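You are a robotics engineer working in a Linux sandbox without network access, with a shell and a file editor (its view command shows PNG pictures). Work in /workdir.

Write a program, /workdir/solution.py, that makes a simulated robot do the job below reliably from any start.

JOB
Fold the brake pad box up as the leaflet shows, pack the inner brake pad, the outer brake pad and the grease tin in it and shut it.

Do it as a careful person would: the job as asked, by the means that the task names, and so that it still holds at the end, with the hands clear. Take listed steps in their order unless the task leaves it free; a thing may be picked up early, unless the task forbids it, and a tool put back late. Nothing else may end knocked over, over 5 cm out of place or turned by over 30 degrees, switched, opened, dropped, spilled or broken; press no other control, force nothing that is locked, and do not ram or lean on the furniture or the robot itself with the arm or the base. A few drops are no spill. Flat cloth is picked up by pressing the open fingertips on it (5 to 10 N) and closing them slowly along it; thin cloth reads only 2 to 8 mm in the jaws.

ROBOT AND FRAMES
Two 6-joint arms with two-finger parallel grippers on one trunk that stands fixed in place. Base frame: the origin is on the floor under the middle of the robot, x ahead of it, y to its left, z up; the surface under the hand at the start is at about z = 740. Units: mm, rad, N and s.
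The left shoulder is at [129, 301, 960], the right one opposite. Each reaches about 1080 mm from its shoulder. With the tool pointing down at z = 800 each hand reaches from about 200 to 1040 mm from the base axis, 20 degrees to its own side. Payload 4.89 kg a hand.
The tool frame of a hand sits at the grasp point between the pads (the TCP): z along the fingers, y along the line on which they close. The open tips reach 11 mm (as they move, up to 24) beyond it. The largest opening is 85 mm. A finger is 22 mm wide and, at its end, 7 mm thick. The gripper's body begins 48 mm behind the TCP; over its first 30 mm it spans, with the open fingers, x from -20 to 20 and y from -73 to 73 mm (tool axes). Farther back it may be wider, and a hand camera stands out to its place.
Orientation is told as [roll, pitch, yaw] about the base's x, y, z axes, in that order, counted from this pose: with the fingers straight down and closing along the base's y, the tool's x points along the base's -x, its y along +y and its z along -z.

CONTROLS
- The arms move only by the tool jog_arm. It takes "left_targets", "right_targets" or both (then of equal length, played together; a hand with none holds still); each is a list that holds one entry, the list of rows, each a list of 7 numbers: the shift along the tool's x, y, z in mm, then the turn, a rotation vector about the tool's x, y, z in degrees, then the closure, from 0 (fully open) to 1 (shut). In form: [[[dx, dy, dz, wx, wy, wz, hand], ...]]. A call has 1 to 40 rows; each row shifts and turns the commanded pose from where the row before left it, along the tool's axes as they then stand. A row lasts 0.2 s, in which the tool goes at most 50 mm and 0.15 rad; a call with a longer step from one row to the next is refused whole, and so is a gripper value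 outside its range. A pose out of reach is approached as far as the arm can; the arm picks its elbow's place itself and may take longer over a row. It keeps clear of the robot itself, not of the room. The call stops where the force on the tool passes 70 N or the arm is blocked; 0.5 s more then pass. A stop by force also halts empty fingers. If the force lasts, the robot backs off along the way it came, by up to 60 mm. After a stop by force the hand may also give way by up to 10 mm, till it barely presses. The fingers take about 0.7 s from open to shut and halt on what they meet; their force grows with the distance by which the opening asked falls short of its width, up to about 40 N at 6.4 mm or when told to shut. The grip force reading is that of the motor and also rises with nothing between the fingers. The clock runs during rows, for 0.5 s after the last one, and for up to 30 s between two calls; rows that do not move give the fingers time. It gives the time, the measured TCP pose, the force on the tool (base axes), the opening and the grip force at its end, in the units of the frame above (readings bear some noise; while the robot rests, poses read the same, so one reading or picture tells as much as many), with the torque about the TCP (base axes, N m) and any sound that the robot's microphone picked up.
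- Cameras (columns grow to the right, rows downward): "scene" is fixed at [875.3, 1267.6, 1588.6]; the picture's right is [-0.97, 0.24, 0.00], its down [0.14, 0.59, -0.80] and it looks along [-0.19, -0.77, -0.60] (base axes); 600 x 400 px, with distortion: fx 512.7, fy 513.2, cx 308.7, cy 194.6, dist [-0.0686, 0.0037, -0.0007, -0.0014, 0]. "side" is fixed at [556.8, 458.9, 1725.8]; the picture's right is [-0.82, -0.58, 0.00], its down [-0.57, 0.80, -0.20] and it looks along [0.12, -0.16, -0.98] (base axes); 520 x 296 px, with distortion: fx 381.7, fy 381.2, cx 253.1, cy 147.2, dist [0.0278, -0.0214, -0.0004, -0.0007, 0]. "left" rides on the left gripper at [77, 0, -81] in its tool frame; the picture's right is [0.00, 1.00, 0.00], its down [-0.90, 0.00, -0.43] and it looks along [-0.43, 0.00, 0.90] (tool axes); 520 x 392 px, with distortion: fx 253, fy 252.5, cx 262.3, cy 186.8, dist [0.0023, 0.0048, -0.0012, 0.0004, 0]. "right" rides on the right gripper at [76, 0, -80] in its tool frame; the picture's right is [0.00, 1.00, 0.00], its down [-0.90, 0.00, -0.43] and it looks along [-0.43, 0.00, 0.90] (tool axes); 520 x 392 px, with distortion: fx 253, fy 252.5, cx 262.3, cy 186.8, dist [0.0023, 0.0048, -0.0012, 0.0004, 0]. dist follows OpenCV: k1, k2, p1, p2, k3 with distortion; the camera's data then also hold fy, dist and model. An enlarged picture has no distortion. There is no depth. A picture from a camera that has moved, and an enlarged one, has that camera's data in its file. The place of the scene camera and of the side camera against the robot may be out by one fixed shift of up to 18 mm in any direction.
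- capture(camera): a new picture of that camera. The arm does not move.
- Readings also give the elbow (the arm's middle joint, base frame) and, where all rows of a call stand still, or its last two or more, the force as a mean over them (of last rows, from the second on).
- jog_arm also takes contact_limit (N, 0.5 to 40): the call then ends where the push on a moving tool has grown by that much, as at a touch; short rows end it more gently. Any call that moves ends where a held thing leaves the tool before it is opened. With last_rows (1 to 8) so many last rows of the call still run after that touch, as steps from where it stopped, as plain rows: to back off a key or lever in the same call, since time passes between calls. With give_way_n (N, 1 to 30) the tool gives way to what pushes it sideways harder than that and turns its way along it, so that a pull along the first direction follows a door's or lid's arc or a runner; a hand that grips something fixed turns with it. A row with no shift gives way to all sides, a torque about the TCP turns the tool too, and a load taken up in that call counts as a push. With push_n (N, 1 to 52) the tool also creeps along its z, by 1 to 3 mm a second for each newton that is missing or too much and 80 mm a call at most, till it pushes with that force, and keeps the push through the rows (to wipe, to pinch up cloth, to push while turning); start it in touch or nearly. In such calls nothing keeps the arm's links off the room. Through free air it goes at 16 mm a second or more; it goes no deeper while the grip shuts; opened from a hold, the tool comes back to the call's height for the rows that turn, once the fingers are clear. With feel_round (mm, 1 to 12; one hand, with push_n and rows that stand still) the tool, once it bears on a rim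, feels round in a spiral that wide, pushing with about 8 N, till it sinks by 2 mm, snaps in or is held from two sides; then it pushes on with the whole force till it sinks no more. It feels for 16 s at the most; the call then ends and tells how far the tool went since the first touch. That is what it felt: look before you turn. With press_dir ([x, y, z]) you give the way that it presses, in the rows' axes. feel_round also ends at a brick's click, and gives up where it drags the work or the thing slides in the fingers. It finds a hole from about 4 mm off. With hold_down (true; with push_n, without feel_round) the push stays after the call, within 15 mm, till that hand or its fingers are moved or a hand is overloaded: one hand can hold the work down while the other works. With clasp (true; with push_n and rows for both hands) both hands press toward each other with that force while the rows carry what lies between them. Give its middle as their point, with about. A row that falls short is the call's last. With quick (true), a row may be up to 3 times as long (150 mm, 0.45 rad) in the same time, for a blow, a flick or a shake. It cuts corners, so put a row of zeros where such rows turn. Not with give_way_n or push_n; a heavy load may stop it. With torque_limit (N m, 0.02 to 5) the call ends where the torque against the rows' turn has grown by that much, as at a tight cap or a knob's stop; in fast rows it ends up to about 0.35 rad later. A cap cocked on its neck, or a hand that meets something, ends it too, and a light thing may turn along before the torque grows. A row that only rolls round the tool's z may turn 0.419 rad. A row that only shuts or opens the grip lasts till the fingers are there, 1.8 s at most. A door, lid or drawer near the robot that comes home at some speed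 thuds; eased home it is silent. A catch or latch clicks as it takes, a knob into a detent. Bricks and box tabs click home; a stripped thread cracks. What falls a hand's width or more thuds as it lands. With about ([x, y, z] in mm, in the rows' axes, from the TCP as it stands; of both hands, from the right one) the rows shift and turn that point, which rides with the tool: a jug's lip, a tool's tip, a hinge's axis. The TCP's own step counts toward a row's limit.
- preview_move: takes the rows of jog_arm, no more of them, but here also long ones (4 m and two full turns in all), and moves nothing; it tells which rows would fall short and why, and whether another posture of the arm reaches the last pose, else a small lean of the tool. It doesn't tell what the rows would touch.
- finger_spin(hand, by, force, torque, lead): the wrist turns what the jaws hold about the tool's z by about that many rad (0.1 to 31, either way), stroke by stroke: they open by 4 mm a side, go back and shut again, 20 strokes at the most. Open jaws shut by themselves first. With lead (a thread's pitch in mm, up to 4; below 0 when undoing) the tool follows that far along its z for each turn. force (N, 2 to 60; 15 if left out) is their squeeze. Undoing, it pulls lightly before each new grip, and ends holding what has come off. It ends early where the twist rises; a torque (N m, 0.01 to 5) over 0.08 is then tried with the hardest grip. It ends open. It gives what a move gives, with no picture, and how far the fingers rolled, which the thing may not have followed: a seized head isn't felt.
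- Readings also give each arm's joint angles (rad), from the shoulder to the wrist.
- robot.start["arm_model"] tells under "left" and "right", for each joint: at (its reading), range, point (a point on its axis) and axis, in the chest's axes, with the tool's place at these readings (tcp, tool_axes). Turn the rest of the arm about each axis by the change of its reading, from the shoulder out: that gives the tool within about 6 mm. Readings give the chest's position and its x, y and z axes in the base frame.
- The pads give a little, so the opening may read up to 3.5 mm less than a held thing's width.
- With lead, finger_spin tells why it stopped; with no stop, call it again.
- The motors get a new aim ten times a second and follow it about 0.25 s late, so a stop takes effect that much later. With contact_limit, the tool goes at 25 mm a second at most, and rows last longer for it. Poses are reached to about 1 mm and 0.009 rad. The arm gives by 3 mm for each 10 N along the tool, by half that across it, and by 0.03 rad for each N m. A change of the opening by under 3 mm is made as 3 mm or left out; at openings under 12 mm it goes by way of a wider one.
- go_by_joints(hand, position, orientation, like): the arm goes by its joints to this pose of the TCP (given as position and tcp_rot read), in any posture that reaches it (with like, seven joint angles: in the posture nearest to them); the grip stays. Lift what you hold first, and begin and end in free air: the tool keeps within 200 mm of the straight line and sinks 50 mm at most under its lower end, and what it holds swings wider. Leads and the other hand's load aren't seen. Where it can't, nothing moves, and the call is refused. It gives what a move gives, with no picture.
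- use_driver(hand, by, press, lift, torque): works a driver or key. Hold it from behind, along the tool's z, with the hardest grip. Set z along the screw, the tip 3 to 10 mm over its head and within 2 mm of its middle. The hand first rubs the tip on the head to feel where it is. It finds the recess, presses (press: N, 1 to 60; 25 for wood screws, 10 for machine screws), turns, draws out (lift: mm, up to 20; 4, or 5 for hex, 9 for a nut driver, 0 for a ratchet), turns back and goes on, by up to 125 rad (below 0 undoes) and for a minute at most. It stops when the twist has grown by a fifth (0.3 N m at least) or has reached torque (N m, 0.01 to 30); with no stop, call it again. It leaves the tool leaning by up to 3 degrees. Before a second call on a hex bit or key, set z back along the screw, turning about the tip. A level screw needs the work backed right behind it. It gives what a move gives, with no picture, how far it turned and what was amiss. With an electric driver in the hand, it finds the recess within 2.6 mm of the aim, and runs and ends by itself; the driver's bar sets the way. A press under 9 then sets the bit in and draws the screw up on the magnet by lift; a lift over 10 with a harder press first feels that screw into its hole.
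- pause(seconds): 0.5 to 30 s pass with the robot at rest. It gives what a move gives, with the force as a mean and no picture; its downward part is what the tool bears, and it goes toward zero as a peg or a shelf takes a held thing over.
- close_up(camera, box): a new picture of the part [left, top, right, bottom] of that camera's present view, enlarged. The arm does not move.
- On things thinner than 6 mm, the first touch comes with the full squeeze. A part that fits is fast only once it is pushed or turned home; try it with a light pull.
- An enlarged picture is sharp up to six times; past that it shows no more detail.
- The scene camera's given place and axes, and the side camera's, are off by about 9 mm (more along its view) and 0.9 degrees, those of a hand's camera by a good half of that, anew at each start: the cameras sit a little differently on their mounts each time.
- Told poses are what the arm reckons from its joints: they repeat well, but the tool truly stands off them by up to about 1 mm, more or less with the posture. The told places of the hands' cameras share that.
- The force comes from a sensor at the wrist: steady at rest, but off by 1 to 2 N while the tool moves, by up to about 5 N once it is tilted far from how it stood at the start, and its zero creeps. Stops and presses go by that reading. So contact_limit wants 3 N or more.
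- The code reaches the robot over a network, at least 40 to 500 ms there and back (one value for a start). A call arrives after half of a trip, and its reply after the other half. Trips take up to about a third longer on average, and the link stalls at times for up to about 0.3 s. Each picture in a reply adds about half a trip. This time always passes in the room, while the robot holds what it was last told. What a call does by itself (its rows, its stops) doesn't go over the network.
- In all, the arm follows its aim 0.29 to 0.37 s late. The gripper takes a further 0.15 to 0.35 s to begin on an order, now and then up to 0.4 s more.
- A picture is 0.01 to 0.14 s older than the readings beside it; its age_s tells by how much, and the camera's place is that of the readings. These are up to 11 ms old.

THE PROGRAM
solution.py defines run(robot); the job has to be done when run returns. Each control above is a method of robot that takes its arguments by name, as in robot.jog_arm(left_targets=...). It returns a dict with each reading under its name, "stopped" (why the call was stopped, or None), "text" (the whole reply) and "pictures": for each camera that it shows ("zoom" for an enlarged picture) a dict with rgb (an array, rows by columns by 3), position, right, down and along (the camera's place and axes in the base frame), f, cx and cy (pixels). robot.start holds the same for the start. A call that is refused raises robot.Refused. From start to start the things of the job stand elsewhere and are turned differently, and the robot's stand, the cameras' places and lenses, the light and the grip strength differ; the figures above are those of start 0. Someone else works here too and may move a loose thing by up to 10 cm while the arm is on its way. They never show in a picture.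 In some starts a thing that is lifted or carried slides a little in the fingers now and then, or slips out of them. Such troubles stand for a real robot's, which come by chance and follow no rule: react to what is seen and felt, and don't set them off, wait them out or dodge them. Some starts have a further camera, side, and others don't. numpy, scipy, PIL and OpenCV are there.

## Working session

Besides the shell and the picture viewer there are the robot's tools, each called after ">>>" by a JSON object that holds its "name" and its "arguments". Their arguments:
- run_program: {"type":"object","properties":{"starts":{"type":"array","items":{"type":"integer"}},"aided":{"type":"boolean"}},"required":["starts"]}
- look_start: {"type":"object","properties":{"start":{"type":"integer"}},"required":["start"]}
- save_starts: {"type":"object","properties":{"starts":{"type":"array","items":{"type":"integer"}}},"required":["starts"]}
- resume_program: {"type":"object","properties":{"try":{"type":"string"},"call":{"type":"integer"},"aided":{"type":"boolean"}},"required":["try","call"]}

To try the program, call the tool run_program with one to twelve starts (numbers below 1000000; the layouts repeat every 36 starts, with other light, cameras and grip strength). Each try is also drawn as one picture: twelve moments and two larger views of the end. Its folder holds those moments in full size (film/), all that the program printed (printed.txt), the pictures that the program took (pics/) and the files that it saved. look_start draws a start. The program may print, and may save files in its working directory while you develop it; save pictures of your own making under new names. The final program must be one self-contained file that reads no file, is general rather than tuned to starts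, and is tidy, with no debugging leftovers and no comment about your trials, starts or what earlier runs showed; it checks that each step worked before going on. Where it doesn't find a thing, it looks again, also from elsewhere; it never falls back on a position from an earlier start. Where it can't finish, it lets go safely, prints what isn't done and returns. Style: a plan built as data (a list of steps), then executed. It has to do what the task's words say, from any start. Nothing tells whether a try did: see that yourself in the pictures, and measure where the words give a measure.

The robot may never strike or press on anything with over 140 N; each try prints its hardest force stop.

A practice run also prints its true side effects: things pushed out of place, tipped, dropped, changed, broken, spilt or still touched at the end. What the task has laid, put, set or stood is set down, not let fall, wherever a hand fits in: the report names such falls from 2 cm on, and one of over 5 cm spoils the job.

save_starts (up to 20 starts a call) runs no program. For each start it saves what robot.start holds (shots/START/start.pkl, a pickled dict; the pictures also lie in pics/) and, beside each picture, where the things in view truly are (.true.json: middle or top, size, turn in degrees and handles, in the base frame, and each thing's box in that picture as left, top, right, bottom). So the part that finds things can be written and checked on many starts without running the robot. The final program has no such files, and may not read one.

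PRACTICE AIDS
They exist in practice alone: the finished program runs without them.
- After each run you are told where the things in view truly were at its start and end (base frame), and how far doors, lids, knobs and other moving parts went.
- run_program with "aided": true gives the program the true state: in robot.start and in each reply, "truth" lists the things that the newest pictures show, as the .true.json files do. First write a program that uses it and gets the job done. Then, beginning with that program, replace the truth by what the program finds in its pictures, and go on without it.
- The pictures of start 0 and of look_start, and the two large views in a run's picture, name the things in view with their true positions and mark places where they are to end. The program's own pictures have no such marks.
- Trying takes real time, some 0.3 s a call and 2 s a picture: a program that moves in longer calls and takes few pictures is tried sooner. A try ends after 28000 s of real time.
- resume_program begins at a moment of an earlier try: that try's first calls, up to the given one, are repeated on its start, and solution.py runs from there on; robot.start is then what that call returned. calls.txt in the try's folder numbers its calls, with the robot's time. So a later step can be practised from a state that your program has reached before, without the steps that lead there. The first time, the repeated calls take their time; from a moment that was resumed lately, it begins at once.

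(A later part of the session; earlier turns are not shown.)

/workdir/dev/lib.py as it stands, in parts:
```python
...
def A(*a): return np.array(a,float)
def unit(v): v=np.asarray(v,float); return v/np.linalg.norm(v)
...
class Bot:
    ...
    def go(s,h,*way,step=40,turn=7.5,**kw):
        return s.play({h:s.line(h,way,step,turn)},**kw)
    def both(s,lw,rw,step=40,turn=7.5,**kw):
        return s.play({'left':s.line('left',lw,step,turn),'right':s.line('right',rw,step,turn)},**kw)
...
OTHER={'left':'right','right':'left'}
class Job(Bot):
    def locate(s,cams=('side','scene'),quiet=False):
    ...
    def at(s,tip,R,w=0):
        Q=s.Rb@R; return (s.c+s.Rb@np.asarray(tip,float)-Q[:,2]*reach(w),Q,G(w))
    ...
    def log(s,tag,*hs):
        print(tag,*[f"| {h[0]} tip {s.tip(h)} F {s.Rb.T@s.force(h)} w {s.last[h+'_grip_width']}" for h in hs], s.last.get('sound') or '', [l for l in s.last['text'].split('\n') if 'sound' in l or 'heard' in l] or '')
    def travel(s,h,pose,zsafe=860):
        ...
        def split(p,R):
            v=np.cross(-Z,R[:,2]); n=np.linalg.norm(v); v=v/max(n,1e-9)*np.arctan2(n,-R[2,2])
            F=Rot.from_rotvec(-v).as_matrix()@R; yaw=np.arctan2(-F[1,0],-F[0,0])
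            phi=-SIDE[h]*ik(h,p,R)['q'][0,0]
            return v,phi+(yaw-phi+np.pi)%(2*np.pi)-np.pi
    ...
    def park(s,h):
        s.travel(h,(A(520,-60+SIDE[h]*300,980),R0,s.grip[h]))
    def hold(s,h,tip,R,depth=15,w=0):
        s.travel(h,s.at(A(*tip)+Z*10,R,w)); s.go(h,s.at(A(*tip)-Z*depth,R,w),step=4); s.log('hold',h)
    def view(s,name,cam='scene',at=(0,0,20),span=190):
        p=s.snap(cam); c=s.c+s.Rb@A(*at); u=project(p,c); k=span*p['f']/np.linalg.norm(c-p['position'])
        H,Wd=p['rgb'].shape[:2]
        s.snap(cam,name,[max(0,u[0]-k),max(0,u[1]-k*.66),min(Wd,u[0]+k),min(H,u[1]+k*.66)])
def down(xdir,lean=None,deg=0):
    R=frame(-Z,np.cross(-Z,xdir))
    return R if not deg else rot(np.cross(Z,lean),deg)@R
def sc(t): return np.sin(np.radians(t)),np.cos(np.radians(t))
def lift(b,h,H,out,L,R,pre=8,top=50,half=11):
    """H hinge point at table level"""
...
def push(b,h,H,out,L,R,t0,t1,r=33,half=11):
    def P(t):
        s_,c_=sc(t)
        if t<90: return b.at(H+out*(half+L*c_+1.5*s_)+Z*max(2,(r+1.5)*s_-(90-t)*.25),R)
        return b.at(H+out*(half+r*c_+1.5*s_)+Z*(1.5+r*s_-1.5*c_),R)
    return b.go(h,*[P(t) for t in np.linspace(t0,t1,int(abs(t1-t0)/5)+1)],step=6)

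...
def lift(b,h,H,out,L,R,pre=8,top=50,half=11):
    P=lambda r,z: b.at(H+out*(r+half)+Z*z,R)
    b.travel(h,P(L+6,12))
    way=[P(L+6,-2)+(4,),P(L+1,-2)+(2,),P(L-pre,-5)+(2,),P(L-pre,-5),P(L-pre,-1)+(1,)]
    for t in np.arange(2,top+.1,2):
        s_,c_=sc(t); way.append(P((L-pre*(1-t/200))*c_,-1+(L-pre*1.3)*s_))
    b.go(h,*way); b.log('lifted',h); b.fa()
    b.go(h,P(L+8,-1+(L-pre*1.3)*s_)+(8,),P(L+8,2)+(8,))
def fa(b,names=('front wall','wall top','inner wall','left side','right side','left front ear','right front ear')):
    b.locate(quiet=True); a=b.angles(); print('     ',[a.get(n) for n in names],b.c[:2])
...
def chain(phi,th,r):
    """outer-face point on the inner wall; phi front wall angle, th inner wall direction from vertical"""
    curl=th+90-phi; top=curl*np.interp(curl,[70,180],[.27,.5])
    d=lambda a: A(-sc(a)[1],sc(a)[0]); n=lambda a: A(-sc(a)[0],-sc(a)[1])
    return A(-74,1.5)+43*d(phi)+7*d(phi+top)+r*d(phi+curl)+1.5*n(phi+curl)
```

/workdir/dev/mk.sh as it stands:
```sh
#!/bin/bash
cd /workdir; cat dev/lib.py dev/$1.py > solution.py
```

>>> {"name": "run_program", "arguments": {"starts": [23], "aided": true}}

```text
start 23: the program ran to its end; ended at 126 s after 51 calls; force stops 0; side effects: none; picture: runs/019_start23/film.png
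truly, at the start (base frame, mm): brake pad box middle [624.0, -117.0, 741.0], turned 91.0 degrees; inner brake pad middle [1053.0, -308.0, 749.0], turned -116.0 degrees; brake pad box inside top [622.0, -117.0, 743.0], turned 91.0 degrees; outer brake pad middle [889.0, -267.0, 749.0], turned -6.0 degrees; grease tin middle [752.0, -313.0, 749.0], turned -32.0 degrees; box leaflet middle [718.0, -519.0, 873.0], turned -178.0 degrees; brake pad box right back ear middle [527.0, -6.0, 741.0], turned to 0.0 degrees (shut 90.0, open 0.0); brake pad box right side middle [622.0, -4.0, 741.0], turned to 0.0 degrees (shut 90.0, open 0.0); brake pad box right lid wing middle [433.0, -17.0, 741.0], turned to 0.0 degrees (shut 90.0, open 0.0); brake pad box back wall middle [528.0, -119.0, 741.0], turned to -0.0 degrees (shut 90.0, open 0.0); brake pad box right front ear middle [720.0, -3.0, 741.0], turned to -0.0 degrees (shut 90.0, open 0.0); brake pad box lid middle [438.0, -120.0, 741.0], turned to 0.0 degrees (shut 90.0, open 0.0); brake pad box front wall middle [720.0, -116.0, 741.0], turned to -0.0 degrees (shut 90.0, open 0.0); brake pad box left back ear middle [531.0, -231.0, 741.0], turned to 0.0 degrees (shut 90.0, open 0.0); brake pad box wall top middle [745.0, -115.0, 741.0], turned to -0.0 degrees (shut 90.0, open 0.0); brake pad box left side middle [626.0, -230.0, 741.0], turned to 0.0 degrees (shut 90.0, open 0.0)
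truly, at the end (base frame, mm): brake pad box middle [628.0, -118.0, 741.0], turned 91.0 degrees; inner brake pad middle [1053.0, -308.0, 749.0], turned -116.0 degrees; brake pad box inside top [626.0, -118.0, 743.0], turned 91.0 degrees; outer brake pad middle [889.0, -267.0, 749.0], turned -6.0 degrees; grease tin middle [752.0, -313.0, 749.0], turned -32.0 degrees; brake pad box left back ear middle [541.0, -226.0, 764.0], turned to -43.4 degrees (shut 90.0, open 0.0); brake pad box left lid wing middle [441.0, -225.0, 742.0], turned to -0.0 degrees (shut 90.0, open 0.0); brake pad box left side middle [629.0, -208.0, 763.0], turned to 94.9 degrees (shut 90.0, open 0.0); box leaflet middle [718.0, -519.0, 873.0], turned -178.0 degrees; brake pad box left front ear middle [720.0, -225.0, 764.0], turned to -43.3 degrees (shut 90.0, open 0.0); brake pad box right back ear middle [537.0, -12.0, 763.0], turned to -41.2 degrees (shut 90.0, open 0.0); brake pad box back wall middle [532.0, -120.0, 742.0], turned to 0.1 degrees (shut 90.0, open 0.0); brake pad box lid middle [441.0, -122.0, 742.0], turned to -0.1 degrees (shut 90.0, open 0.0); brake pad box right side middle [626.0, -26.0, 763.0], turned to 89.7 degrees (shut 90.0, open 0.0); brake pad box right lid wing middle [437.0, -18.0, 742.0], turned to -0.0 degrees (shut 90.0, open 0.0); brake pad box lid flap middle [355.0, -123.0, 742.0], turned to -0.0 degrees (shut 90.0, open 0.0)
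truly, parts that move: brake pad box right back ear turns from 90 (shut) to 0 (open) degrees: 0 at the start, -78.9 to 0.2 on the way, -41.2 at the end; brake pad box right side turns from 90 (shut) to 0 (open) degrees: 0 at the start, 0 to 161.3 on the way, 89.7 at the end; brake pad box right lid wing turns from 90 (shut) to 0 (open) degrees: 0 at the start, 0 to 0 on the way, -0 at the end; brake pad box back wall turns from 90 (shut) to 0 (open) degrees: -0 at the start, -0 to 0.2 on the way, 0.1 at the end; brake pad box right front ear turns from 90 (shut) to 0 (open) degrees: -0 at the start, -78.9 to -0 on the way, -41.2 at the end; brake pad box lid turns from 90 (shut) to 0 (open) degrees: 0 at the start, -0.1 to 0 on the way, -0.1 at the end; brake pad box front wall turns from 90 (shut) to 0 (open) degrees: -0 at the start, -0 to -0 on the way, 0 at the end; brake pad box left back ear turns from 90 (shut) to 0 (open) degrees: 0 at the start, -78.9 to 0.1 on the way, -43.4 at the end
    box [ 624.2 -117.2] 90.9 tilt 0 {}
hold | l tip [40.  -0.   4.6] F [ 4.4  9.8 32.8] w 0.0  
lifted | r tip [-133.3   -0.2   29.1] F [-19.9   1.8  11. ] w 0.0  
      [0.0, -0.0, -0.0, 42.9, 0.1, -0.0, 0.0] [ 625.2 -115.8]
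over 165 | r tip [-75.4  -0.8  19.7] F [-12.3   4.4  16.2] w 0.0  
    box [ 625.8 -115.8] 90.9 tilt 0 {'L side': 152, 'L back ear': -48, 'L front ear': -48}
    box [ 626.  -116.2] 90.8 tilt 0 {'L side': 83, 'L back ear': -29, 'L front ear': -29}
over 175 | r tip [-71.4  -0.5  13.3] F [-5.9  3.1 18.6] w 0.0  
    box [ 626.  -116.2] 90.8 tilt 0 {'L side': 161, 'L front ear': -78, 'L back ear': -78}
    box [ 626.  -116.2] 90.8 tilt 0 {'L side': 91, 'L back ear': -40, 'L front ear': -40}
over 185 | r tip [-71.2  -0.4  12.5] F [-8.1  7.6 32.1] w 0.0  
    box [ 626.  -116.2] 90.8 tilt 0 {'L side': 162, 'L back ear': -79, 'L front ear': -79}
    box [ 626.  -116.2] 90.8 tilt 0 {'L side': 95, 'L back ear': -43, 'L front ear': -43}
hold | r tip [-40.5   0.1   4.8] F [-0.8  9.  37.9] w 0.0  
lifted | l tip [133.1  -1.3  27.5] F [19.   0.8  9. ] w 0.0  
      [0.0, -0.0, -0.0, 94.9, 40.5, -43.4, 0.0] [ 627.4 -118.6]
over 185 | l tip [71.1 -0.5 12.6] F [11.7  6.2 26.6] w 0.0  
    box [ 628.  -118.6] 91.1 tilt 0 {'R side': 161, 'L side': 95, 'R back ear': -79, 'R front ear': -79, 'L back ear': -43, 'L front ear': -43}
    box [ 628.  -118.6] 91.1 tilt 0 {'R side': 90, 'L side': 95, 'R back ear': -41, 'R front ear': -41, 'L back ear': -43, 'L front ear': -43}
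    box [ 627.7 -118.2] 90.9 tilt 0 {'L back ear': -43, 'L side': 95, 'L front ear': -43, 'R back ear': -41, 'R side': 90}
calls 25
```

```bash
cd /workdir
cat >> dev/lib.py <<'EOF'
def ear(b,h,s,e,al=88,top=160,t0=-80):
    sa,ca=sc(al); hd=A(s*ca,0,sa); m=A(-s*sa,0,ca); H=A(s*91.5,e*70.7,1.5)
    R=down(s*X,s*X,5)
    def P(be,up=0):
        sb,cb=sc(be); d=e*cb*Y+sb*m; n=e*sb*Y-cb*m
        off=1.5+11*abs(cb)+10*abs(sb)
        return b.at(H+hd*(22+up)+d*33+n*off,R)
    b.travel(h,P(t0,45))
    b.go(h,P(t0)+(12,),*[P(t) for t in np.arange(t0+10,top+.1,10)]); b.log(f'ear {s} {e}',h)
    b.go(h,P(top-25),P(top-50)); b.go(h,(b.cmd[h][0]+Z*50,None),step=15)
def sides(b):
    hand={1:'left',-1:'right'}
    for s in (-1,1):
        h=hand[s]; o=OTHER[h]
        if s==-1: b.park(h)
        b.hold(o,(-s*40,0,3),down(-s*X,-s*X,15))
        R=down(s*X); H=A(s*91.5,0,0)
        lift(b,h,H,s*X,43,R)
        push(b,h,H,s*X,43,R,10,180); b.log('over',h)
        push(b,h,H,s*X,43,R,180,70)
        if s==-1: b.travel(h,b.at((-150,0,100),R)); b.travel(o,b.at((160,0,100),down(X)))
    b.locate()
    for e in (-1,1): ear(b,'left',1,e)
    b.travel('left',b.at((140,0,110),down(X))); b.travel('right',b.at((-160,0,110),down(-X)))
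    b.hold('left',(40,0,3),down(X,X,15),depth=8)
    for e in (-1,1): ear(b,'right',-1,e)
    b.park('right'); b.park('left'); b.locate()
EOF
cat > dev/e10.py <<'EOF'
def run(robot):
    b=Job(robot); b.locate(); sides(b); b.view('v0'); print('resume here',b.last['t'])
    b.hold('left',(15,40,3),down(X,unit(A(1,1,0)),20),depth=14)
    h='right'; R=down(-Y); H=A(0,-120.5,0)
    lift(b,h,H,-Y,42.6,R,pre=7,top=70)
    P=lambda y,z: b.at((0,y-11,z),R)
    b.go(h,*[P(y,z) for y,z in ((-160,4),(-150,14),(-140,28),(-125,42),(-110,52),(-95,60))],step=3)
    for phi,th,r in ((68,50,25),(75,70,24),(80,90,24)):
        q=chain(phi,th,r)
        b.go(h,P(*q),step=3); b.log(f'p {phi} {th} {q}',h); b.fa()
    for phi,th,r in ((90,95,22),(90,110,24),(90,130,26),(90,150,28),(90,170,30),(90,183,32)):
        q=chain(phi,th,r)
        b.go(h,P(q[0]+22,q[1]),step=3); b.log(f'p {phi} {th} {q}',h); b.fa()
    b.view('v1',span=130,at=(0,-40,20))
    b.go(h,b.at((0,-40,20),R),b.at((0,-40,120),R),step=8); b.fa(); b.view('v2',span=130)
EOF
dev/mk.sh e10
```

```text
(no output)
```

>>> {"name": "run_program", "arguments": {"starts": [23], "aided": true}}

```text
start 23: the program ran to its end; ended at 227 s after 96 calls; force stops 0; side effects: pad box is still touched; picture: runs/020_start23/film.png
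truly, at the start (base frame, mm): brake pad box middle [624.0, -117.0, 741.0], turned 91.0 degrees; inner brake pad middle [1053.0, -308.0, 749.0], turned -116.0 degrees; brake pad box inside top [622.0, -117.0, 743.0], turned 91.0 degrees; outer brake pad middle [889.0, -267.0, 749.0], turned -6.0 degrees; grease tin middle [752.0, -313.0, 749.0], turned -32.0 degrees; box leaflet middle [718.0, -519.0, 873.0], turned -178.0 degrees; brake pad box right back ear middle [527.0, -6.0, 741.0], turned to 0.0 degrees (shut 90.0, open 0.0); brake pad box right side middle [622.0, -4.0, 741.0], turned to 0.0 degrees (shut 90.0, open 0.0); brake pad box right lid wing middle [433.0, -17.0, 741.0], turned to 0.0 degrees (shut 90.0, open 0.0); brake pad box back wall middle [528.0, -119.0, 741.0], turned to -0.0 degrees (shut 90.0, open 0.0); brake pad box right front ear middle [720.0, -3.0, 741.0], turned to -0.0 degrees (shut 90.0, open 0.0); brake pad box lid middle [438.0, -120.0, 741.0], turned to 0.0 degrees (shut 90.0, open 0.0); brake pad box front wall middle [720.0, -116.0, 741.0], turned to -0.0 degrees (shut 90.0, open 0.0); brake pad box left back ear middle [531.0, -231.0, 741.0], turned to 0.0 degrees (shut 90.0, open 0.0); brake pad box wall top middle [745.0, -115.0, 741.0], turned to -0.0 degrees (shut 90.0, open 0.0); brake pad box left side middle [626.0, -230.0, 741.0], turned to 0.0 degrees (shut 90.0, open 0.0)
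truly, at the end (base frame, mm): brake pad box middle [633.0, -118.0, 741.0], turned 92.0 degrees; inner brake pad middle [1053.0, -308.0, 749.0], turned -116.0 degrees; brake pad box inside top [631.0, -118.0, 743.0], turned 92.0 degrees; outer brake pad middle [889.0, -267.0, 749.0], turned -6.0 degrees; grease tin middle [752.0, -313.0, 749.0], turned -32.0 degrees; brake pad box right back ear middle [555.0, -52.0, 764.0], turned to 78.0 degrees (shut 90.0, open 0.0); brake pad box back wall middle [537.0, -121.0, 741.0], turned to 0.2 degrees (shut 90.0, open 0.0); brake pad box inner wall middle [717.0, -115.0, 794.0], turned to 73.7 degrees (shut 90.0, open 0.0); brake pad box right side middle [629.0, -25.0, 763.0], turned to 86.1 degrees (shut 90.0, open 0.0); brake pad box left back ear middle [560.0, -190.0, 764.0], turned to 78.5 degrees (shut 90.0, open 0.0); brake pad box wall top middle [734.0, -114.0, 779.0], turned to 18.3 degrees (shut 90.0, open 0.0); brake pad box front wall middle [720.0, -115.0, 759.0], turned to 53.1 degrees (shut 90.0, open 0.0); brake pad box left front ear middle [709.0, -181.0, 765.0], turned to 84.4 degrees (shut 90.0, open 0.0); brake pad box right front ear middle [704.0, -49.0, 765.0], turned to 84.3 degrees (shut 90.0, open 0.0); brake pad box left side middle [636.0, -211.0, 763.0], turned to 86.1 degrees (shut 90.0, open 0.0); brake pad box lid middle [447.0, -125.0, 742.0], turned to -0.2 degrees (shut 90.0, open 0.0)
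truly, parts that move: brake pad box right back ear turns from 90 (shut) to 0 (open) degrees: 0 at the start, -75 to 151 on the way, 78 at the end; brake pad box right side turns from 90 (shut) to 0 (open) degrees: 0 at the start, 0 to 160.4 on the way, 86.1 at the end; brake pad box right lid wing turns from 90 (shut) to 0 (open) degrees: 0 at the start, 0 to 0 on the way, 0 at the end; brake pad box back wall turns from 90 (shut) to 0 (open) degrees: -0 at the start, -0 to 0.2 on the way, 0.2 at the end; brake pad box right front ear turns from 90 (shut) to 0 (open) degrees: -0 at the start, -75 to 152.4 on the way, 84.3 at the end; brake pad box lid turns from 90 (shut) to 0 (open) degrees: 0 at the start, -0.2 to 0 on the way, -0.2 at the end; brake pad box front wall turns from 90 (shut) to 0 (open) degrees: -0 at the start, -0.1 to 93.6 on the way, 53.1 at the end; brake pad box left back ear turns from 90 (shut) to 0 (open) degrees: 0 at the start, -76.1 to 152.4 on the way, 78.5 at the end
ck ear': -38, 'R front ear': -38, 'L back ear': -38, 'L front ear': -38}
ear 1 -1 | l tip [ 66.  -45.4  24.9] F [-1.3  0.2 -0.4] w 0.0  
ear 1 1 | l tip [65.9 44.8 25.8] F [-0.6  1.5 -0.1] w 0.0  
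hold | l tip [39.7 -1.3  4.9] F [ 2.3  5.1 18.5] w 0.0  
ear -1 -1 | r tip [-66.3 -44.7  26. ] F [ 1.  -0.7  0. ] w 0.0  
ear -1 1 | r tip [-66.9  45.   26.5] F [0.7 0.3 0. ] w 0.0  
    box [ 627.  -118.4] 91.2 tilt 0 {'L back ear': 78, 'L side': 78, 'L front ear': 79, 'R side': 78, 'R back ear': 78}
resume here 149.5
hold | l tip [13.9 39.8  4.8] F [ 4.8  6.4 27.6] w 0.0  
lifted | r tip [  -1.2 -146.9   32.9] F [-0.4 -4.5  2.3] w 0.0  
      [1.6, 17.5, 53.6, 77.6, 78.1, 79.1, 78.0] [ 625.8 -118.8]
p 68 50 [-72.2  65.6] | r tip [ -0.9 -84.8  67.2] F [ 0.1 -2.9  2.6] w 0.0  
      [72.1, 15.2, 45.0, 77.6, 78.0, 84.6, 84.7] [ 626.6 -119. ]
p 75 70 [-61.8  59.5] | r tip [ -0.7 -73.4  62.5] F [ 0.7 -1.1  6.6] w 0.0  
      [78.3, 17.9, 55.7, 77.6, 78.0, 86.3, 86.4] [ 626.8 -119.2]
p 80 90 [-54.7  51.8] | r tip [ -0.4 -66.7  55. ] F [ 1.2 -0.7  6.2] w 0.0  
      [82.4, 18.7, 72.2, 77.6, 78.0, 87.5, 87.5] [ 626.8 -119.2]
p 90 95 [-48.4  50.1] | r tip [ -0.9 -39.   52. ] F [ 0.9 -2.8  3.2] w 0.0  
      [93.4, 17.5, 69.1, 77.5, 77.8, 105.6, 105.9] [ 627.  -119.2]
p 90 110 [-46.5  43.1] | r tip [ -0.8 -38.7  50.4] F [-1.7 -2.6 14.4] w 0.0  
      [93.5, 18.3, 71.4, 77.9, 77.9, 106.2, 106.5] [ 627.  -119.2]
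p 90 130 [-47.6  33.3] | r tip [ -0.8 -39.1  49.1] F [-2.8  5.4 33.4] w 0.0  
      [93.1, 17.0, 76.7, 79.0, 79.0, 105.6, 105.8] [ 627.  -119.2]
  short right 24.0 308.0, -346.0, 1297.9]
right joints allow a turn about the tool's z of: [5.934, -0.175]
chest position: [-1.8, 0.1, 960.1]
chest axes: [[1.0, 0.0, 0.0021], [0.0, 1.0, -0.0002], [-0.0021, 0.0002, 1.0]]
p 90 150 [-52.3  23.9] | r tip [ -0.9 -42.6  47.9] F [-4.4 14.3 51.1] w 0.0  
      [89.9, 13.5, 89.0, 80.7, 80.7, 100.1, 100.3] [ 627.2 -119.2]
p 90 170 [-60.4  16.3] | r tip [  0.2 -45.    2.1] F [-3.8 18.5 27.7] w 0.0  
      [90.5, 35.9, 124.6, 86.8, 86.8, 89.9, 89.9] [ 628.2 -118.8]
p 90 183 [-67.2  12.3] | r tip [  0.7 -47.9   2.3] F [-4.8 31.9 39.7] w 0.0  
      [90.6, 36.7, 125.4, 87.0, 87.0, 89.8, 89.8] [ 631.6 -118.2]
  short right 23.8 : [291.9, -352.0, 1309.8]
right joints allow a turn about the tool's z of: [5.934, 0.0]
chest position: [-0.4, 0.4, 960.0]
chest axes: [[1.0, 0.0, 0.0003], [0.0, 1.0, -0.0001], [-0.0003, 0.0001, 1.0]]
      [53.1, 18.3, 73.7, 86.1, 86.1, 84.4, 84.3] [ 633. -118.]
```

```bash
cd /workdir; grep -n " 149\.\| 148\.\| 147\." runs/020_start23/calls.txt; cat > dev/e11.py <<'EOF'
def run(robot):
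    b=Job(robot); b.locate()
    S=lambda s,x,z: b.at((s*(x+11),0,z),down(s*X))
    b.travel('left',S(1,115,28)); b.travel('right',S(-1,115,28))
    b.both([S(1,91,28),S(1,91,28),S(1,110,28)],[S(-1,91,28),S(-1,91,28),S(-1,110,28)],step=4); b.fa()
    b.park('right')
    b.hold('left',(15,40,3),down(X,unit(A(1,1,0)),20),depth=14)
    h='right'; R=down(-Y); H=A(0,-120.5,0)
    lift(b,h,H,-Y,42.6,R,pre=7,top=70)
    P=lambda y,z: b.at((0,y-11,z),R)
    b.go(h,*[P(y,z) for y,z in ((-160,4),(-150,14),(-140,28),(-125,42),(-110,52),(-95,60))],step=3)
    for phi,th,r in ((68,50,25),(75,70,24),(80,90,24)):
        q=chain(phi,th,r)
        b.go(h,P(*q),step=3); b.log(f'p {phi} {th} {q}',h); b.fa()
    for y,z in ((-48,51),(-46,43),(-48,33),(-53,24),(-60,17),(-66,14),(-70,12),(-73,8)):
        b.go(h,P(y+22,z),step=3); b.log(f'p {y} {z}',h); b.fa()
    b.view('v1',span=130,at=(0,-40,20))
    b.go(h,b.at((0,-40,20),R),b.at((0,-40,120),R),step=8); b.fa(); b.view('v2',span=130)
EOF
dev/mk.sh e11
```

```text
49:49 149.5 s jog_arm
50:50 149.9 s capture
```

>>> {"name": "resume_program", "arguments": {"try": "020_start23", "call": 49, "aided": true}}

```text
start 23: the program ran to its end; ended at 245 s after 57 calls; force stops 0; side effects: pad box is still touched; picture: runs/021_start23/film.png
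truly, at the start (base frame, mm): brake pad box middle [624.0, -117.0, 741.0], turned 91.0 degrees; inner brake pad middle [1053.0, -308.0, 749.0], turned -116.0 degrees; brake pad box inside top [622.0, -117.0, 743.0], turned 91.0 degrees; outer brake pad middle [889.0, -267.0, 749.0], turned -6.0 degrees; grease tin middle [752.0, -313.0, 749.0], turned -32.0 degrees; box leaflet middle [718.0, -519.0, 873.0], turned -178.0 degrees; brake pad box right back ear middle [527.0, -6.0, 741.0], turned to 0.0 degrees (shut 90.0, open 0.0); brake pad box right side middle [622.0, -4.0, 741.0], turned to 0.0 degrees (shut 90.0, open 0.0); brake pad box right lid wing middle [433.0, -17.0, 741.0], turned to 0.0 degrees (shut 90.0, open 0.0); brake pad box back wall middle [528.0, -119.0, 741.0], turned to -0.0 degrees (shut 90.0, open 0.0); brake pad box right front ear middle [720.0, -3.0, 741.0], turned to -0.0 degrees (shut 90.0, open 0.0); brake pad box lid middle [438.0, -120.0, 741.0], turned to 0.0 degrees (shut 90.0, open 0.0); brake pad box front wall middle [720.0, -116.0, 741.0], turned to -0.0 degrees (shut 90.0, open 0.0); brake pad box left back ear middle [531.0, -231.0, 741.0], turned to 0.0 degrees (shut 90.0, open 0.0); brake pad box wall top middle [745.0, -115.0, 741.0], turned to -0.0 degrees (shut 90.0, open 0.0); brake pad box left side middle [626.0, -230.0, 741.0], turned to 0.0 degrees (shut 90.0, open 0.0)
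truly, at the end (base frame, mm): brake pad box middle [629.0, -119.0, 741.0], turned 91.0 degrees; inner brake pad middle [1053.0, -308.0, 749.0], turned -116.0 degrees; brake pad box inside top [628.0, -119.0, 743.0], turned 91.0 degrees; outer brake pad middle [889.0, -267.0, 749.0], turned -6.0 degrees; grease tin middle [752.0, -313.0, 749.0], turned -32.0 degrees; brake pad box right back ear middle [552.0, -52.0, 764.0], turned to 78.0 degrees (shut 90.0, open 0.0); brake pad box back wall middle [534.0, -121.0, 741.0], turned to 0.2 degrees (shut 90.0, open 0.0); brake pad box right side middle [627.0, -26.0, 763.0], turned to 86.0 degrees (shut 90.0, open 0.0); brake pad box left back ear middle [555.0, -190.0, 764.0], turned to 78.5 degrees (shut 90.0, open 0.0); brake pad box inner wall middle [712.0, -118.0, 791.0], turned to 71.6 degrees (shut 90.0, open 0.0); brake pad box wall top middle [730.0, -117.0, 779.0], turned to 31.8 degrees (shut 90.0, open 0.0); brake pad box left side middle [631.0, -212.0, 763.0], turned to 86.2 degrees (shut 90.0, open 0.0); brake pad box right front ear middle [702.0, -52.0, 765.0], turned to 84.0 degrees (shut 90.0, open 0.0); brake pad box front wall middle [717.0, -117.0, 759.0], turned to 51.9 degrees (shut 90.0, open 0.0); brake pad box left front ear middle [704.0, -184.0, 765.0], turned to 84.2 degrees (shut 90.0, open 0.0); brake pad box lid middle [443.0, -123.0, 742.0], turned to -0.1 degrees (shut 90.0, open 0.0)
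truly, parts that move: brake pad box right back ear turns from 90 (shut) to 0 (open) degrees: 0 at the start, -75 to 151 on the way, 78 at the end; brake pad box right side turns from 90 (shut) to 0 (open) degrees: 0 at the start, 0 to 160.4 on the way, 86 at the end; brake pad box right lid wing turns from 90 (shut) to 0 (open) degrees: 0 at the start, 0 to 0 on the way, 0 at the end; brake pad box back wall turns from 90 (shut) to 0 (open) degrees: -0 at the start, -0 to 0.2 on the way, 0.2 at the end; brake pad box right front ear turns from 90 (shut) to 0 (open) degrees: -0 at the start, -75 to 152.4 on the way, 84 at the end; brake pad box lid turns from 90 (shut) to 0 (open) degrees: 0 at the start, -0.1 to 0 on the way, -0.1 at the end; brake pad box front wall turns from 90 (shut) to 0 (open) degrees: -0 at the start, -0.2 to 91.5 on the way, 51.9 at the end; brake pad box left back ear turns from 90 (shut) to 0 (open) degrees: 0 at the start, -76.1 to 152.4 on the way, 78.5 at the end
    box [ 627.  -118.4] 91.2 tilt 0 {'L back ear': 78, 'L side': 78, 'L front ear': 79, 'R side': 78, 'R back ear': 78}
      [-0.0, 0.0, -0.0, 86.5, 86.5, 79.1, 78.0] [ 626.8 -117.8]
hold | l tip [15.8 39.2  4.7] F [ 5.2  7.2 31.3] w 0.0  
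lifted | r tip [  -2.6 -149.8   38.5] F [-2.1 -9.8 11.2] w 0.0  
      [-0.2, 14.4, 54.2, 86.5, 86.4, 79.1, 78.0] [ 625.4 -118.8]
p 68 50 [-72.2  65.6] | r tip [ -1.  -85.1  66.6] F [-1.  -3.1  2.6] w 0.0  
      [73.4, 14.4, 44.2, 81.8, 81.0, 86.1, 85.9] [ 626.  -119.2]
p 75 70 [-61.8  59.5] | r tip [ -0.3 -74.   62.3] F [-0.6 -1.7  6.6] w 0.0  
      [79.4, 17.3, 53.6, 81.8, 81.0, 87.4, 87.3] [ 626.  -119.2]
p 80 90 [-54.7  51.8] | r tip [ -0.4 -66.   54.1] F [-0.1 -0.9  6.4] w 0.0  
      [84.8, 18.3, 71.3, 81.8, 81.0, 88.5, 88.5] [ 626.  -119.2]
p -48 51 | r tip [  0.2 -38.   52.2] F [-0.3 -2.5  3. ] w 0.0  
      [91.2, 17.4, 71.2, 81.5, 80.8, 95.6, 94.9] [ 626.2 -119.2]
p -46 43 | r tip [ -0.2 -36.3  45.3] F [ 0.9 -2.1  6.5] w 0.0  
      [91.5, 19.0, 85.2, 81.4, 80.7, 98.1, 97.3] [ 626.4 -119.2]
p -48 33 | r tip [  0.1 -36.8  35.3] F [-0.2  0.3  6.4] w 0.0  
      [90.7, 18.0, 107.0, 82.4, 82.4, 91.5, 91.5] [ 626.6 -119.2]
p -53 24 | r tip [  0. -40.  31.] F [-1.3  8.2 17.2] w 0.0  
      [89.2, 26.7, 112.6, 83.9, 83.9, 89.4, 89.4] [ 627.  -119.2]
p -60 17 | r tip [  0.3 -45.2  23.1] F [-1.5 11.8 15.5] w 0.0  
      [89.5, 43.2, 116.1, 86.2, 86.2, 89.5, 89.5] [ 627.  -119.2]
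p -66 14 | r tip [  0.4 -52.   14.8] F [0.4 6.1 4.6] w 0.0  
      [90.6, 49.5, 122.5, 87.2, 87.2, 89.9, 89.9] [ 627.2 -119.2]
p -70 12 | r tip [  0.3 -55.4  13.1] F [0.7 9.3 4.5] w 0.0  
      [90.7, 57.3, 121.7, 87.5, 87.5, 90.0, 90.0] [ 627.8 -119.2]
p -73 8 | r tip [  1.1 -56.8  10.5] F [-0.4 15.4  8.8] w 0.0  
      [90.6, 59.2, 120.1, 87.7, 87.7, 90.0, 90.0] [ 629.  -119.4]
      [51.9, 31.8, 71.6, 86.2, 86.0, 84.2, 84.1] [ 629.4 -119.4]
```

```bash
cd /workdir; cat > dev/e11.py <<'EOF'
def run(robot):
    b=Job(robot); b.locate()
    S=lambda s,x,z: b.at((s*(x+11),0,z),down(s*X))
    b.travel('left',S(1,115,28)); b.travel('right',S(-1,115,28))
    b.both([S(1,91,28),S(1,91,28),S(1,110,28)],[S(-1,91,28),S(-1,91,28),S(-1,110,28)],step=4); b.fa()
    b.park('right')
    b.hold('left',(15,40,3),down(X,unit(A(1,1,0)),20),depth=14)
    h='right'; R=down(-Y); H=A(0,-120.5,0)
    lift(b,h,H,-Y,42.6,R,pre=7,top=70)
    P=lambda y,z: b.at((0,y-11,z),R)
    b.go(h,*[P(y,z) for y,z in ((-160,4),(-150,14),(-140,28),(-125,42),(-110,52),(-95,60))],step=3)
    b.go(h,*[P(*chain(phi,th,r)) for phi,th,r in ((68,50,25),(75,70,24),(80,90,24))],step=3); b.log('p',h); b.fa(); print('resume',b.last['t'],b.cmd)
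    for y,z in ((-50,48),(-44,43),(-38,39),(-34,36)):
        b.go(h,P(y,z),step=2); b.log(f'q {y} {z}',h); b.fa()
    for y,z in ((-54,48),(-46,46),(-46,40),(-48,33),(-53,24),(-60,17),(-66,14),(-69,10),(-71,5)):
        b.go(h,P(y+22,z),step=3); b.log(f'p {y} {z}',h); b.fa()
    print(b.last['text'][:1500])
    b.go(h,P(-25,8),P(-25,120),step=8); b.fa(); b.view('v2',span=130)
EOF
dev/mk.sh e11
```

```text
(no output)
```

>>> {"name": "resume_program", "arguments": {"try": "020_start23", "call": 49, "aided": true}}

```text
start 23: the program ran to its end; ended at 237 s after 48 calls; force stops 1, the hardest at 75 N; side effects: pad box is still touched; pad box inner is still touched; picture: runs/022_start23/film.png
truly, at the start (base frame, mm): brake pad box middle [624.0, -117.0, 741.0], turned 91.0 degrees; inner brake pad middle [1053.0, -308.0, 749.0], turned -116.0 degrees; brake pad box inside top [622.0, -117.0, 743.0], turned 91.0 degrees; outer brake pad middle [889.0, -267.0, 749.0], turned -6.0 degrees; grease tin middle [752.0, -313.0, 749.0], turned -32.0 degrees; box leaflet middle [718.0, -519.0, 873.0], turned -178.0 degrees; brake pad box right back ear middle [527.0, -6.0, 741.0], turned to 0.0 degrees (shut 90.0, open 0.0); brake pad box right side middle [622.0, -4.0, 741.0], turned to 0.0 degrees (shut 90.0, open 0.0); brake pad box right lid wing middle [433.0, -17.0, 741.0], turned to 0.0 degrees (shut 90.0, open 0.0); brake pad box back wall middle [528.0, -119.0, 741.0], turned to -0.0 degrees (shut 90.0, open 0.0); brake pad box right front ear middle [720.0, -3.0, 741.0], turned to -0.0 degrees (shut 90.0, open 0.0); brake pad box lid middle [438.0, -120.0, 741.0], turned to 0.0 degrees (shut 90.0, open 0.0); brake pad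 box front wall middle [720.0, -116.0, 741.0], turned to -0.0 degrees (shut 90.0, open 0.0); brake pad box left back ear middle [531.0, -231.0, 741.0], turned to 0.0 degrees (shut 90.0, open 0.0); brake pad box wall top middle [745.0, -115.0, 741.0], turned to -0.0 degrees (shut 90.0, open 0.0); brake pad box left side middle [626.0, -230.0, 741.0], turned to 0.0 degrees (shut 90.0, open 0.0)
truly, at the end (base frame, mm): brake pad box middle [627.0, -119.0, 741.0], turned 91.0 degrees; inner brake pad middle [1053.0, -308.0, 749.0], turned -116.0 degrees; outer brake pad middle [889.0, -267.0, 749.0], turned -6.0 degrees; grease tin middle [752.0, -313.0, 749.0], turned -32.0 degrees; brake pad box inner wall middle [679.0, -118.0, 789.0], turned to 67.5 degrees (shut 90.0, open 0.0); brake pad box wall top middle [702.0, -118.0, 788.0], turned to 29.4 degrees (shut 90.0, open 0.0); brake pad box right back ear middle [550.0, -48.0, 767.0], turned to 78.0 degrees (shut 90.0, open 0.0); brake pad box front wall middle [702.0, -118.0, 763.0], turned to 87.1 degrees (shut 90.0, open 0.0); brake pad box back wall middle [531.0, -120.0, 742.0], turned to 0.1 degrees (shut 90.0, open 0.0); brake pad box right side middle [626.0, -23.0, 763.0], turned to 79.6 degrees (shut 90.0, open 0.0); brake pad box right front ear middle [697.0, -49.0, 768.0], turned to 89.2 degrees (shut 90.0, open 0.0); brake pad box left front ear middle [699.0, -187.0, 768.0], turned to 89.2 degrees (shut 90.0, open 0.0); brake pad box left back ear middle [552.0, -192.0, 767.0], turned to 78.5 degrees (shut 90.0, open 0.0); brake pad box left side middle [628.0, -214.0, 763.0], turned to 79.6 degrees (shut 90.0, open 0.0); brake pad box lid middle [441.0, -121.0, 742.0], turned to -0.1 degrees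 (shut 90.0, open 0.0); brake pad box right lid wing middle [437.0, -18.0, 742.0], turned to 0.0 degrees (shut 90.0, open 0.0)
truly, parts that move: brake pad box right back ear turns from 90 (shut) to 0 (open) degrees: 0 at the start, 0 to 78 on the way, 78 at the end; brake pad box right side turns from 90 (shut) to 0 (open) degrees: 0 at the start, 0 to 86.5 on the way, 79.6 at the end; brake pad box right lid wing turns from 90 (shut) to 0 (open) degrees: 0 at the start, 0 to 0 on the way, 0 at the end; brake pad box back wall turns from 90 (shut) to 0 (open) degrees: -0 at the start, -0 to 0.2 on the way, 0.1 at the end; brake pad box right front ear turns from 90 (shut) to 0 (open) degrees: -0 at the start, -0 to 133.3 on the way, 89.2 at the end; brake pad box lid turns from 90 (shut) to 0 (open) degrees: 0 at the start, -0.1 to 0 on the way, -0.1 at the end; brake pad box front wall turns from 90 (shut) to 0 (open) degrees: -0 at the start, -0.2 to 96.1 on the way, 87.1 at the end; brake pad box left back ear turns from 90 (shut) to 0 (open) degrees: 0 at the start, 0 to 78.5 on the way, 78.5 at the end
    box [ 627.  -118.4] 91.2 tilt 0 {'L back ear': 78, 'L side': 78, 'L front ear': 79, 'R side': 78, 'R back ear': 78}
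      [-0.0, 0.0, -0.0, 86.5, 86.5, 79.1, 78.0] [ 626.8 -117.8]
hold | l tip [15.5 39.1  4.9] F [ 5.1  7.3 31.4] w 0.0  
lifted | r tip [  -2.6 -151.    38. ] F [ -2.3 -10.6  12.3] w 0.0  
      [-0.2, 16.3, 50.7, 86.5, 86.4, 79.1, 78.0] [ 625.8 -118.8]
p | r tip [ -1.2 -66.7  54.2] F [-1.8 -1.   6. ] w 0.0  
      [81.9, 22.9, 68.8, 81.8, 81.0, 87.9, 87.8] [ 626.  -118.8]
resume 210.9 {'left': (array([580.6, -97.7, 751.8]), array([[ 0. ,  1. ,  0.2],
       [ 1. ,  0. , -0.2],
       [-0.2,  0.2, -0.9]])), 'right': (array([ 691.5, -117.7,  816. ]), array([[ 1.,  0.,  0.],
       [ 0., -1.,  0.],
       [ 0.,  0., -1.]]))}
q -50 48 | r tip [ -1.1 -62.9  51.9] F [-1.6 -0.8  8.9] w 0.0  
      [85.8, 22.7, 71.4, 81.8, 81.0, 88.7, 88.7] [ 626.  -118.8]
q -44 43 | r tip [ -0.9 -58.3  51.2] F [-2.7 -3.2 15.4] w 0.0  
      [91.4, 22.7, 67.5, 81.6, 80.9, 96.9, 96.2] [ 626.  -118.8]
q -38 39 | r tip [ -1.1 -54.1  50.2] F [-3.4 -5.8 21.7] w 0.0  
      [95.7, 28.4, 58.3, 78.2, 79.4, 124.7, 132.7] [ 626.2 -118.8]
q -34 36 | r tip [ -1.1 -53.   49.9] F [ -2.3 -12.1  26.1] w 0.0  
      [96.1, 33.5, 52.4, 78.5, 78.2, 126.4, 130.1] [ 626.2 -118.8]
p -54 48 | r tip [ -0.2 -44.9  50.6] F [ 0.3 -3.5  4.8] w 0.0  
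      [95.9, 30.7, 53.9, 77.2, 77.6, 125.4, 126.0] [ 626.2 -118.8]
p -46 46 | r tip [ -0.1 -37.8  50.5] F [ 0.3 -4.8  7. ] w 0.0  
      [96.0, 30.5, 54.2, 77.3, 77.4, 125.7, 125.5] [ 626.2 -118.8]
p -46 40 | r tip [ -0.1 -37.7  49.8] F [-0.4 -2.6 19.5] w 0.0  
      [96.0, 30.0, 55.7, 77.8, 77.9, 126.1, 125.9] [ 626.2 -118.8]
p -48 33 | r tip [ -0.3 -38.5  49.2] F [-3.1  8.  34.4] w 0.0  
      [95.4, 30.0, 57.8, 78.6, 78.6, 126.1, 125.9] [ 626.4 -118.8]
  short right 25.5 307.0, -346.9, 1298.2]
right joints allow a turn about the tool's z of: [5.934, -0.175]
chest position: [-2.0, 0.1, 960.0]
chest axes: [[1.0, 0.0, 0.0023], [0.0, 1.0, -0.0002], [-0.0023, 0.0002, 1.0]]
p -53 24 | r tip [ -0.1 -41.7  49.5] F [-4.3 19.1 54.3] w 0.0  
      [91.1, 30.0, 62.8, 78.8, 78.9, 121.5, 121.3] [ 627.  -118.8]
  stopped: stopped in row 4 (right hand): the force on the tool passed its limit at 75 N (the readings are from after the stop); the commanded pose is now the measured one {'right': (array([ 671.9, -118. ,  814.3]), array([-0.5,  0.8,  6. ]))}
```

```bash
cd /workdir
cat > dev/e11.py <<'EOF'
def run(robot):
    b=Job(robot); b.locate()
    S=lambda s,x,z: b.at((s*(x+11),0,z),down(s*X))
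    b.travel('left',S(1,115,28)); b.travel('right',S(-1,115,28))
    b.both([S(1,91,28),S(1,91,28),S(1,110,28)],[S(-1,91,28),S(-1,91,28),S(-1,110,28)],step=4); b.fa()
    b.park('right')
    b.hold('left',(15,40,3),down(X,unit(A(1,1,0)),20),depth=14)
    h='right'; R=down(-Y); H=A(0,-120.5,0)
    lift(b,h,H,-Y,42.6,R,pre=7,top=70)
    P=lambda y,z: b.at((-15,y-11,z),R)
    b.go(h,*[P(y,z) for y,z in ((-160,4),(-150,14),(-140,28),(-125,42),(-110,52),(-95,60))],step=3)
    b.go(h,*[P(*chain(phi,th,r)) for phi,th,r in ((68,50,25),(75,70,24),(80,90,24))],step=3); b.log('p',h); b.fa()
    b.go(h,*[P(y+22,z) for y,z in ((-49,51),(-47,43),(-48,33),(-53,24),(-60,17),(-66,13),(-67.5,8),(-67.5,-2))],step=3); b.log('in',h); b.fa()
    Rp=down(X,X,20)
    b.go('left',b.at((30,40,75),down(X,unit(A(1,1,0)),20)),b.at((62,-70,75),Rp),step=20); b.fa()
    for z in (52,48,44,40,36,32):
        b.go('left',b.at((62,-70,z),Rp),step=3); b.log(f'top {z}','left','right'); b.fa()
        print([l for l in b.last['text'].split('\n') if not l.startswith(('left','right','chest','t:'))])
    b.view('v1',span=130)
    b.go('left',b.at((70,-70,120),Rp),step=15)
    b.go(h,P(-44,10),P(-25,10),P(-25,120),step=8); b.fa(); b.park('left'); b.park('right'); b.fa(); b.view('v2',span=130)
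EOF
dev/mk.sh e11
```

```text
(no output)
```

>>> {"name": "resume_program", "arguments": {"try": "020_start23", "call": 49, "aided": true}}

```text
start 23: the program ran to its end; ended at 264 s after 56 calls; force stops 0; side effects: none; picture: runs/023_start23/film.png
truly, at the start (base frame, mm): brake pad box middle [624.0, -117.0, 741.0], turned 91.0 degrees; inner brake pad middle [1053.0, -308.0, 749.0], turned -116.0 degrees; brake pad box inside top [622.0, -117.0, 743.0], turned 91.0 degrees; outer brake pad middle [889.0, -267.0, 749.0], turned -6.0 degrees; grease tin middle [752.0, -313.0, 749.0], turned -32.0 degrees; box leaflet middle [718.0, -519.0, 873.0], turned -178.0 degrees; brake pad box right back ear middle [527.0, -6.0, 741.0], turned to 0.0 degrees (shut 90.0, open 0.0); brake pad box right side middle [622.0, -4.0, 741.0], turned to 0.0 degrees (shut 90.0, open 0.0); brake pad box right lid wing middle [433.0, -17.0, 741.0], turned to 0.0 degrees (shut 90.0, open 0.0); brake pad box back wall middle [528.0, -119.0, 741.0], turned to -0.0 degrees (shut 90.0, open 0.0); brake pad box right front ear middle [720.0, -3.0, 741.0], turned to -0.0 degrees (shut 90.0, open 0.0); brake pad box lid middle [438.0, -120.0, 741.0], turned to 0.0 degrees (shut 90.0, open 0.0); brake pad box front wall middle [720.0, -116.0, 741.0], turned to -0.0 degrees (shut 90.0, open 0.0); brake pad box left back ear middle [531.0, -231.0, 741.0], turned to 0.0 degrees (shut 90.0, open 0.0); brake pad box wall top middle [745.0, -115.0, 741.0], turned to -0.0 degrees (shut 90.0, open 0.0); brake pad box left side middle [626.0, -230.0, 741.0], turned to 0.0 degrees (shut 90.0, open 0.0)
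truly, at the end (base frame, mm): brake pad box middle [656.0, -118.0, 741.0], turned 91.0 degrees; inner brake pad middle [1053.0, -308.0, 749.0], turned -116.0 degrees; brake pad box inside top [654.0, -119.0, 743.0], turned 91.0 degrees; outer brake pad middle [889.0, -267.0, 749.0], turned -6.0 degrees; grease tin middle [752.0, -313.0, 749.0], turned -32.0 degrees; brake pad box left lid wing middle [470.0, -227.0, 742.0], turned to -0.0 degrees (shut 90.0, open 0.0); brake pad box left back ear middle [582.0, -190.0, 764.0], turned to 78.3 degrees (shut 90.0, open 0.0); box leaflet middle [718.0, -519.0, 873.0], turned -178.0 degrees; brake pad box left side middle [658.0, -211.0, 763.0], turned to 86.1 degrees (shut 90.0, open 0.0); brake pad box lid middle [470.0, -123.0, 742.0], turned to -0.0 degrees (shut 90.0, open 0.0); brake pad box back wall middle [560.0, -121.0, 742.0], turned to 0.0 degrees (shut 90.0, open 0.0); brake pad box left front ear middle [731.0, -183.0, 765.0], turned to 84.0 degrees (shut 90.0, open 0.0); brake pad box right lid wing middle [464.0, -20.0, 742.0], turned to 0.0 degrees (shut 90.0, open 0.0); brake pad box lid flap middle [384.0, -125.0, 741.0], turned to -0.0 degrees (shut 90.0, open 0.0); brake pad box right back ear middle [579.0, -51.0, 764.0], turned to 77.8 degrees (shut 90.0, open 0.0); brake pad box right side middle [654.0, -26.0, 763.0], turned to 86.0 degrees (shut 90.0, open 0.0)
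truly, parts that move: brake pad box right back ear turns from 90 (shut) to 0 (open) degrees: 0 at the start, 0 to 78 on the way, 77.8 at the end; brake pad box right side turns from 90 (shut) to 0 (open) degrees: 0 at the start, 0 to 88.2 on the way, 86 at the end; brake pad box right lid wing turns from 90 (shut) to 0 (open) degrees: 0 at the start, 0 to 0 on the way, 0 at the end; brake pad box back wall turns from 90 (shut) to 0 (open) degrees: -0 at the start, -0.6 to 0.2 on the way, 0 at the end; brake pad box right front ear turns from 90 (shut) to 0 (open) degrees: -0 at the start, -0 to 89.9 on the way, 84 at the end; brake pad box lid turns from 90 (shut) to 0 (open) degrees: 0 at the start, -0.1 to 0 on the way, -0 at the end; brake pad box front wall turns from 90 (shut) to 0 (open) degrees: -0 at the start, -0.2 to 90.6 on the way, 51.4 at the end; brake pad box left back ear turns from 90 (shut) to 0 (open) degrees: 0 at the start, 0 to 78.5 on the way, 78.3 at the end
    box [ 627.  -118.4] 91.2 tilt 0 {'L back ear': 78, 'L side': 78, 'L front ear': 79, 'R side': 78, 'R back ear': 78}
      [0.0, -0.0, -0.0, 86.6, 86.5, 79.1, 78.0] [ 626.8 -118.2]
hold | l tip [15.6 39.5  4.6] F [ 5.4  7.4 31.3] w 0.0  
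lifted | r tip [  -2.  -150.7   38. ] F [ -2.2 -10.6  12.3] w 0.0  
      [-0.2, 12.3, 55.5, 86.5, 86.4, 79.1, 78.0] [ 625.8 -119.2]
p | r tip [-15.5 -66.   53.8] F [-1.1 -0.5  6.2] w 0.0  
      [85.2, 17.2, 72.9, 81.8, 81.0, 88.6, 88.5] [ 626.6 -119.4]
in | r tip [-13.8 -54.2   2.5] F [-1.1  8.7 12.3] w 0.0  
      [90.6, 53.4, 121.7, 87.4, 87.4, 89.9, 89.9] [ 628.  -119.2]
      [90.6, 53.5, 121.3, 87.5, 87.5, 89.9, 89.9] [ 630.4 -118.8]
top 52 | l tip [ 62.8 -70.3  52.7] F [1.  0.1 1.5] w 0.0 | r tip [-14.5 -52.8   2.4] F [ 0.6  3.5 12.8] w 0.0  
      [90.6, 53.5, 121.3, 87.5, 87.5, 89.9, 89.9] [ 630.6 -118.8]
[]
top 48 | l tip [ 62.9 -70.   52.3] F [-0.1  0.3  8.7] w 0.0 | r tip [-14.5 -52.7   2.4] F [ 0.5  2.6 12.5] w 0.0  
      [90.5, 54.1, 120.8, 87.5, 87.5, 89.9, 89.9] [ 630.8 -118.8]
[]
top 44 | l tip [ 62.9 -70.   52. ] F [ 0.6  2.2 15.1] w 0.0 | r tip [-14.5 -52.6   2.4] F [ 0.7  2.1 12. ] w 0.0  
      [90.4, 55.1, 119.8, 87.5, 87.5, 89.8, 89.8] [ 631.  -118.8]
[]
top 40 | l tip [ 63.  -70.1  51.9] F [ 2.7  7.2 23.2] w 0.0 | r tip [-14.4 -52.5   2.6] F [ 0.6  1.1 11.6] w 0.0  
      [89.8, 64.6, 111.2, 87.9, 87.9, 89.5, 89.5] [ 631.  -118.8]
[]
top 36 | l tip [ 63.  -69.8  50.6] F [ 2.3  6.  29. ] w 0.0 | r tip [-14.4 -52.6   2.6] F [ 0.6  1.  12. ] w 0.0  
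      [89.5, 70.3, 105.9, 88.2, 88.2, 89.5, 89.5] [ 631.  -118.6]
[]
  short left 18.5 [337.1, -346.0, 1274.0]
left joints allow a turn about the tool's z of: [1.745, -4.189]
chest position: [-1.1, 0.1, 960.1]
chest axes: [[1.0, 0.0, 0.0013], [0.0, 1.0, -0.0002], [-0.0013, 0.0002, 1.0]]
top 32 | l tip [ 62.8 -70.1  50.5] F [ 2.8  7.5 36.6] w 0.0 | r tip [-14.6 -52.7   2.4] F [ 0.6 -0.5 11.2] w 0.0  
      [89.5, 70.4, 105.7, 88.1, 88.1, 89.5, 89.5] [ 631.  -118.6]
[]
  short left 19.5 336.0, -345.9, 1273.9]
left joints allow a turn about the tool's z of: [1.745, -2.618]
chest position: [-0.3, -0.0, 960.1]
chest axes: [[1.0, 0.0, 0.0003], [0.0, 1.0, -0.0001], [-0.0003, 0.0001, 1.0]]
      [51.4, 39.0, 71.4, 86.1, 86.0, 84.0, 84.0] [ 656.  -118.4]
      [None, None, None, 86.1, 86.0, 84.0, None] [ 656.  -118.4]
```

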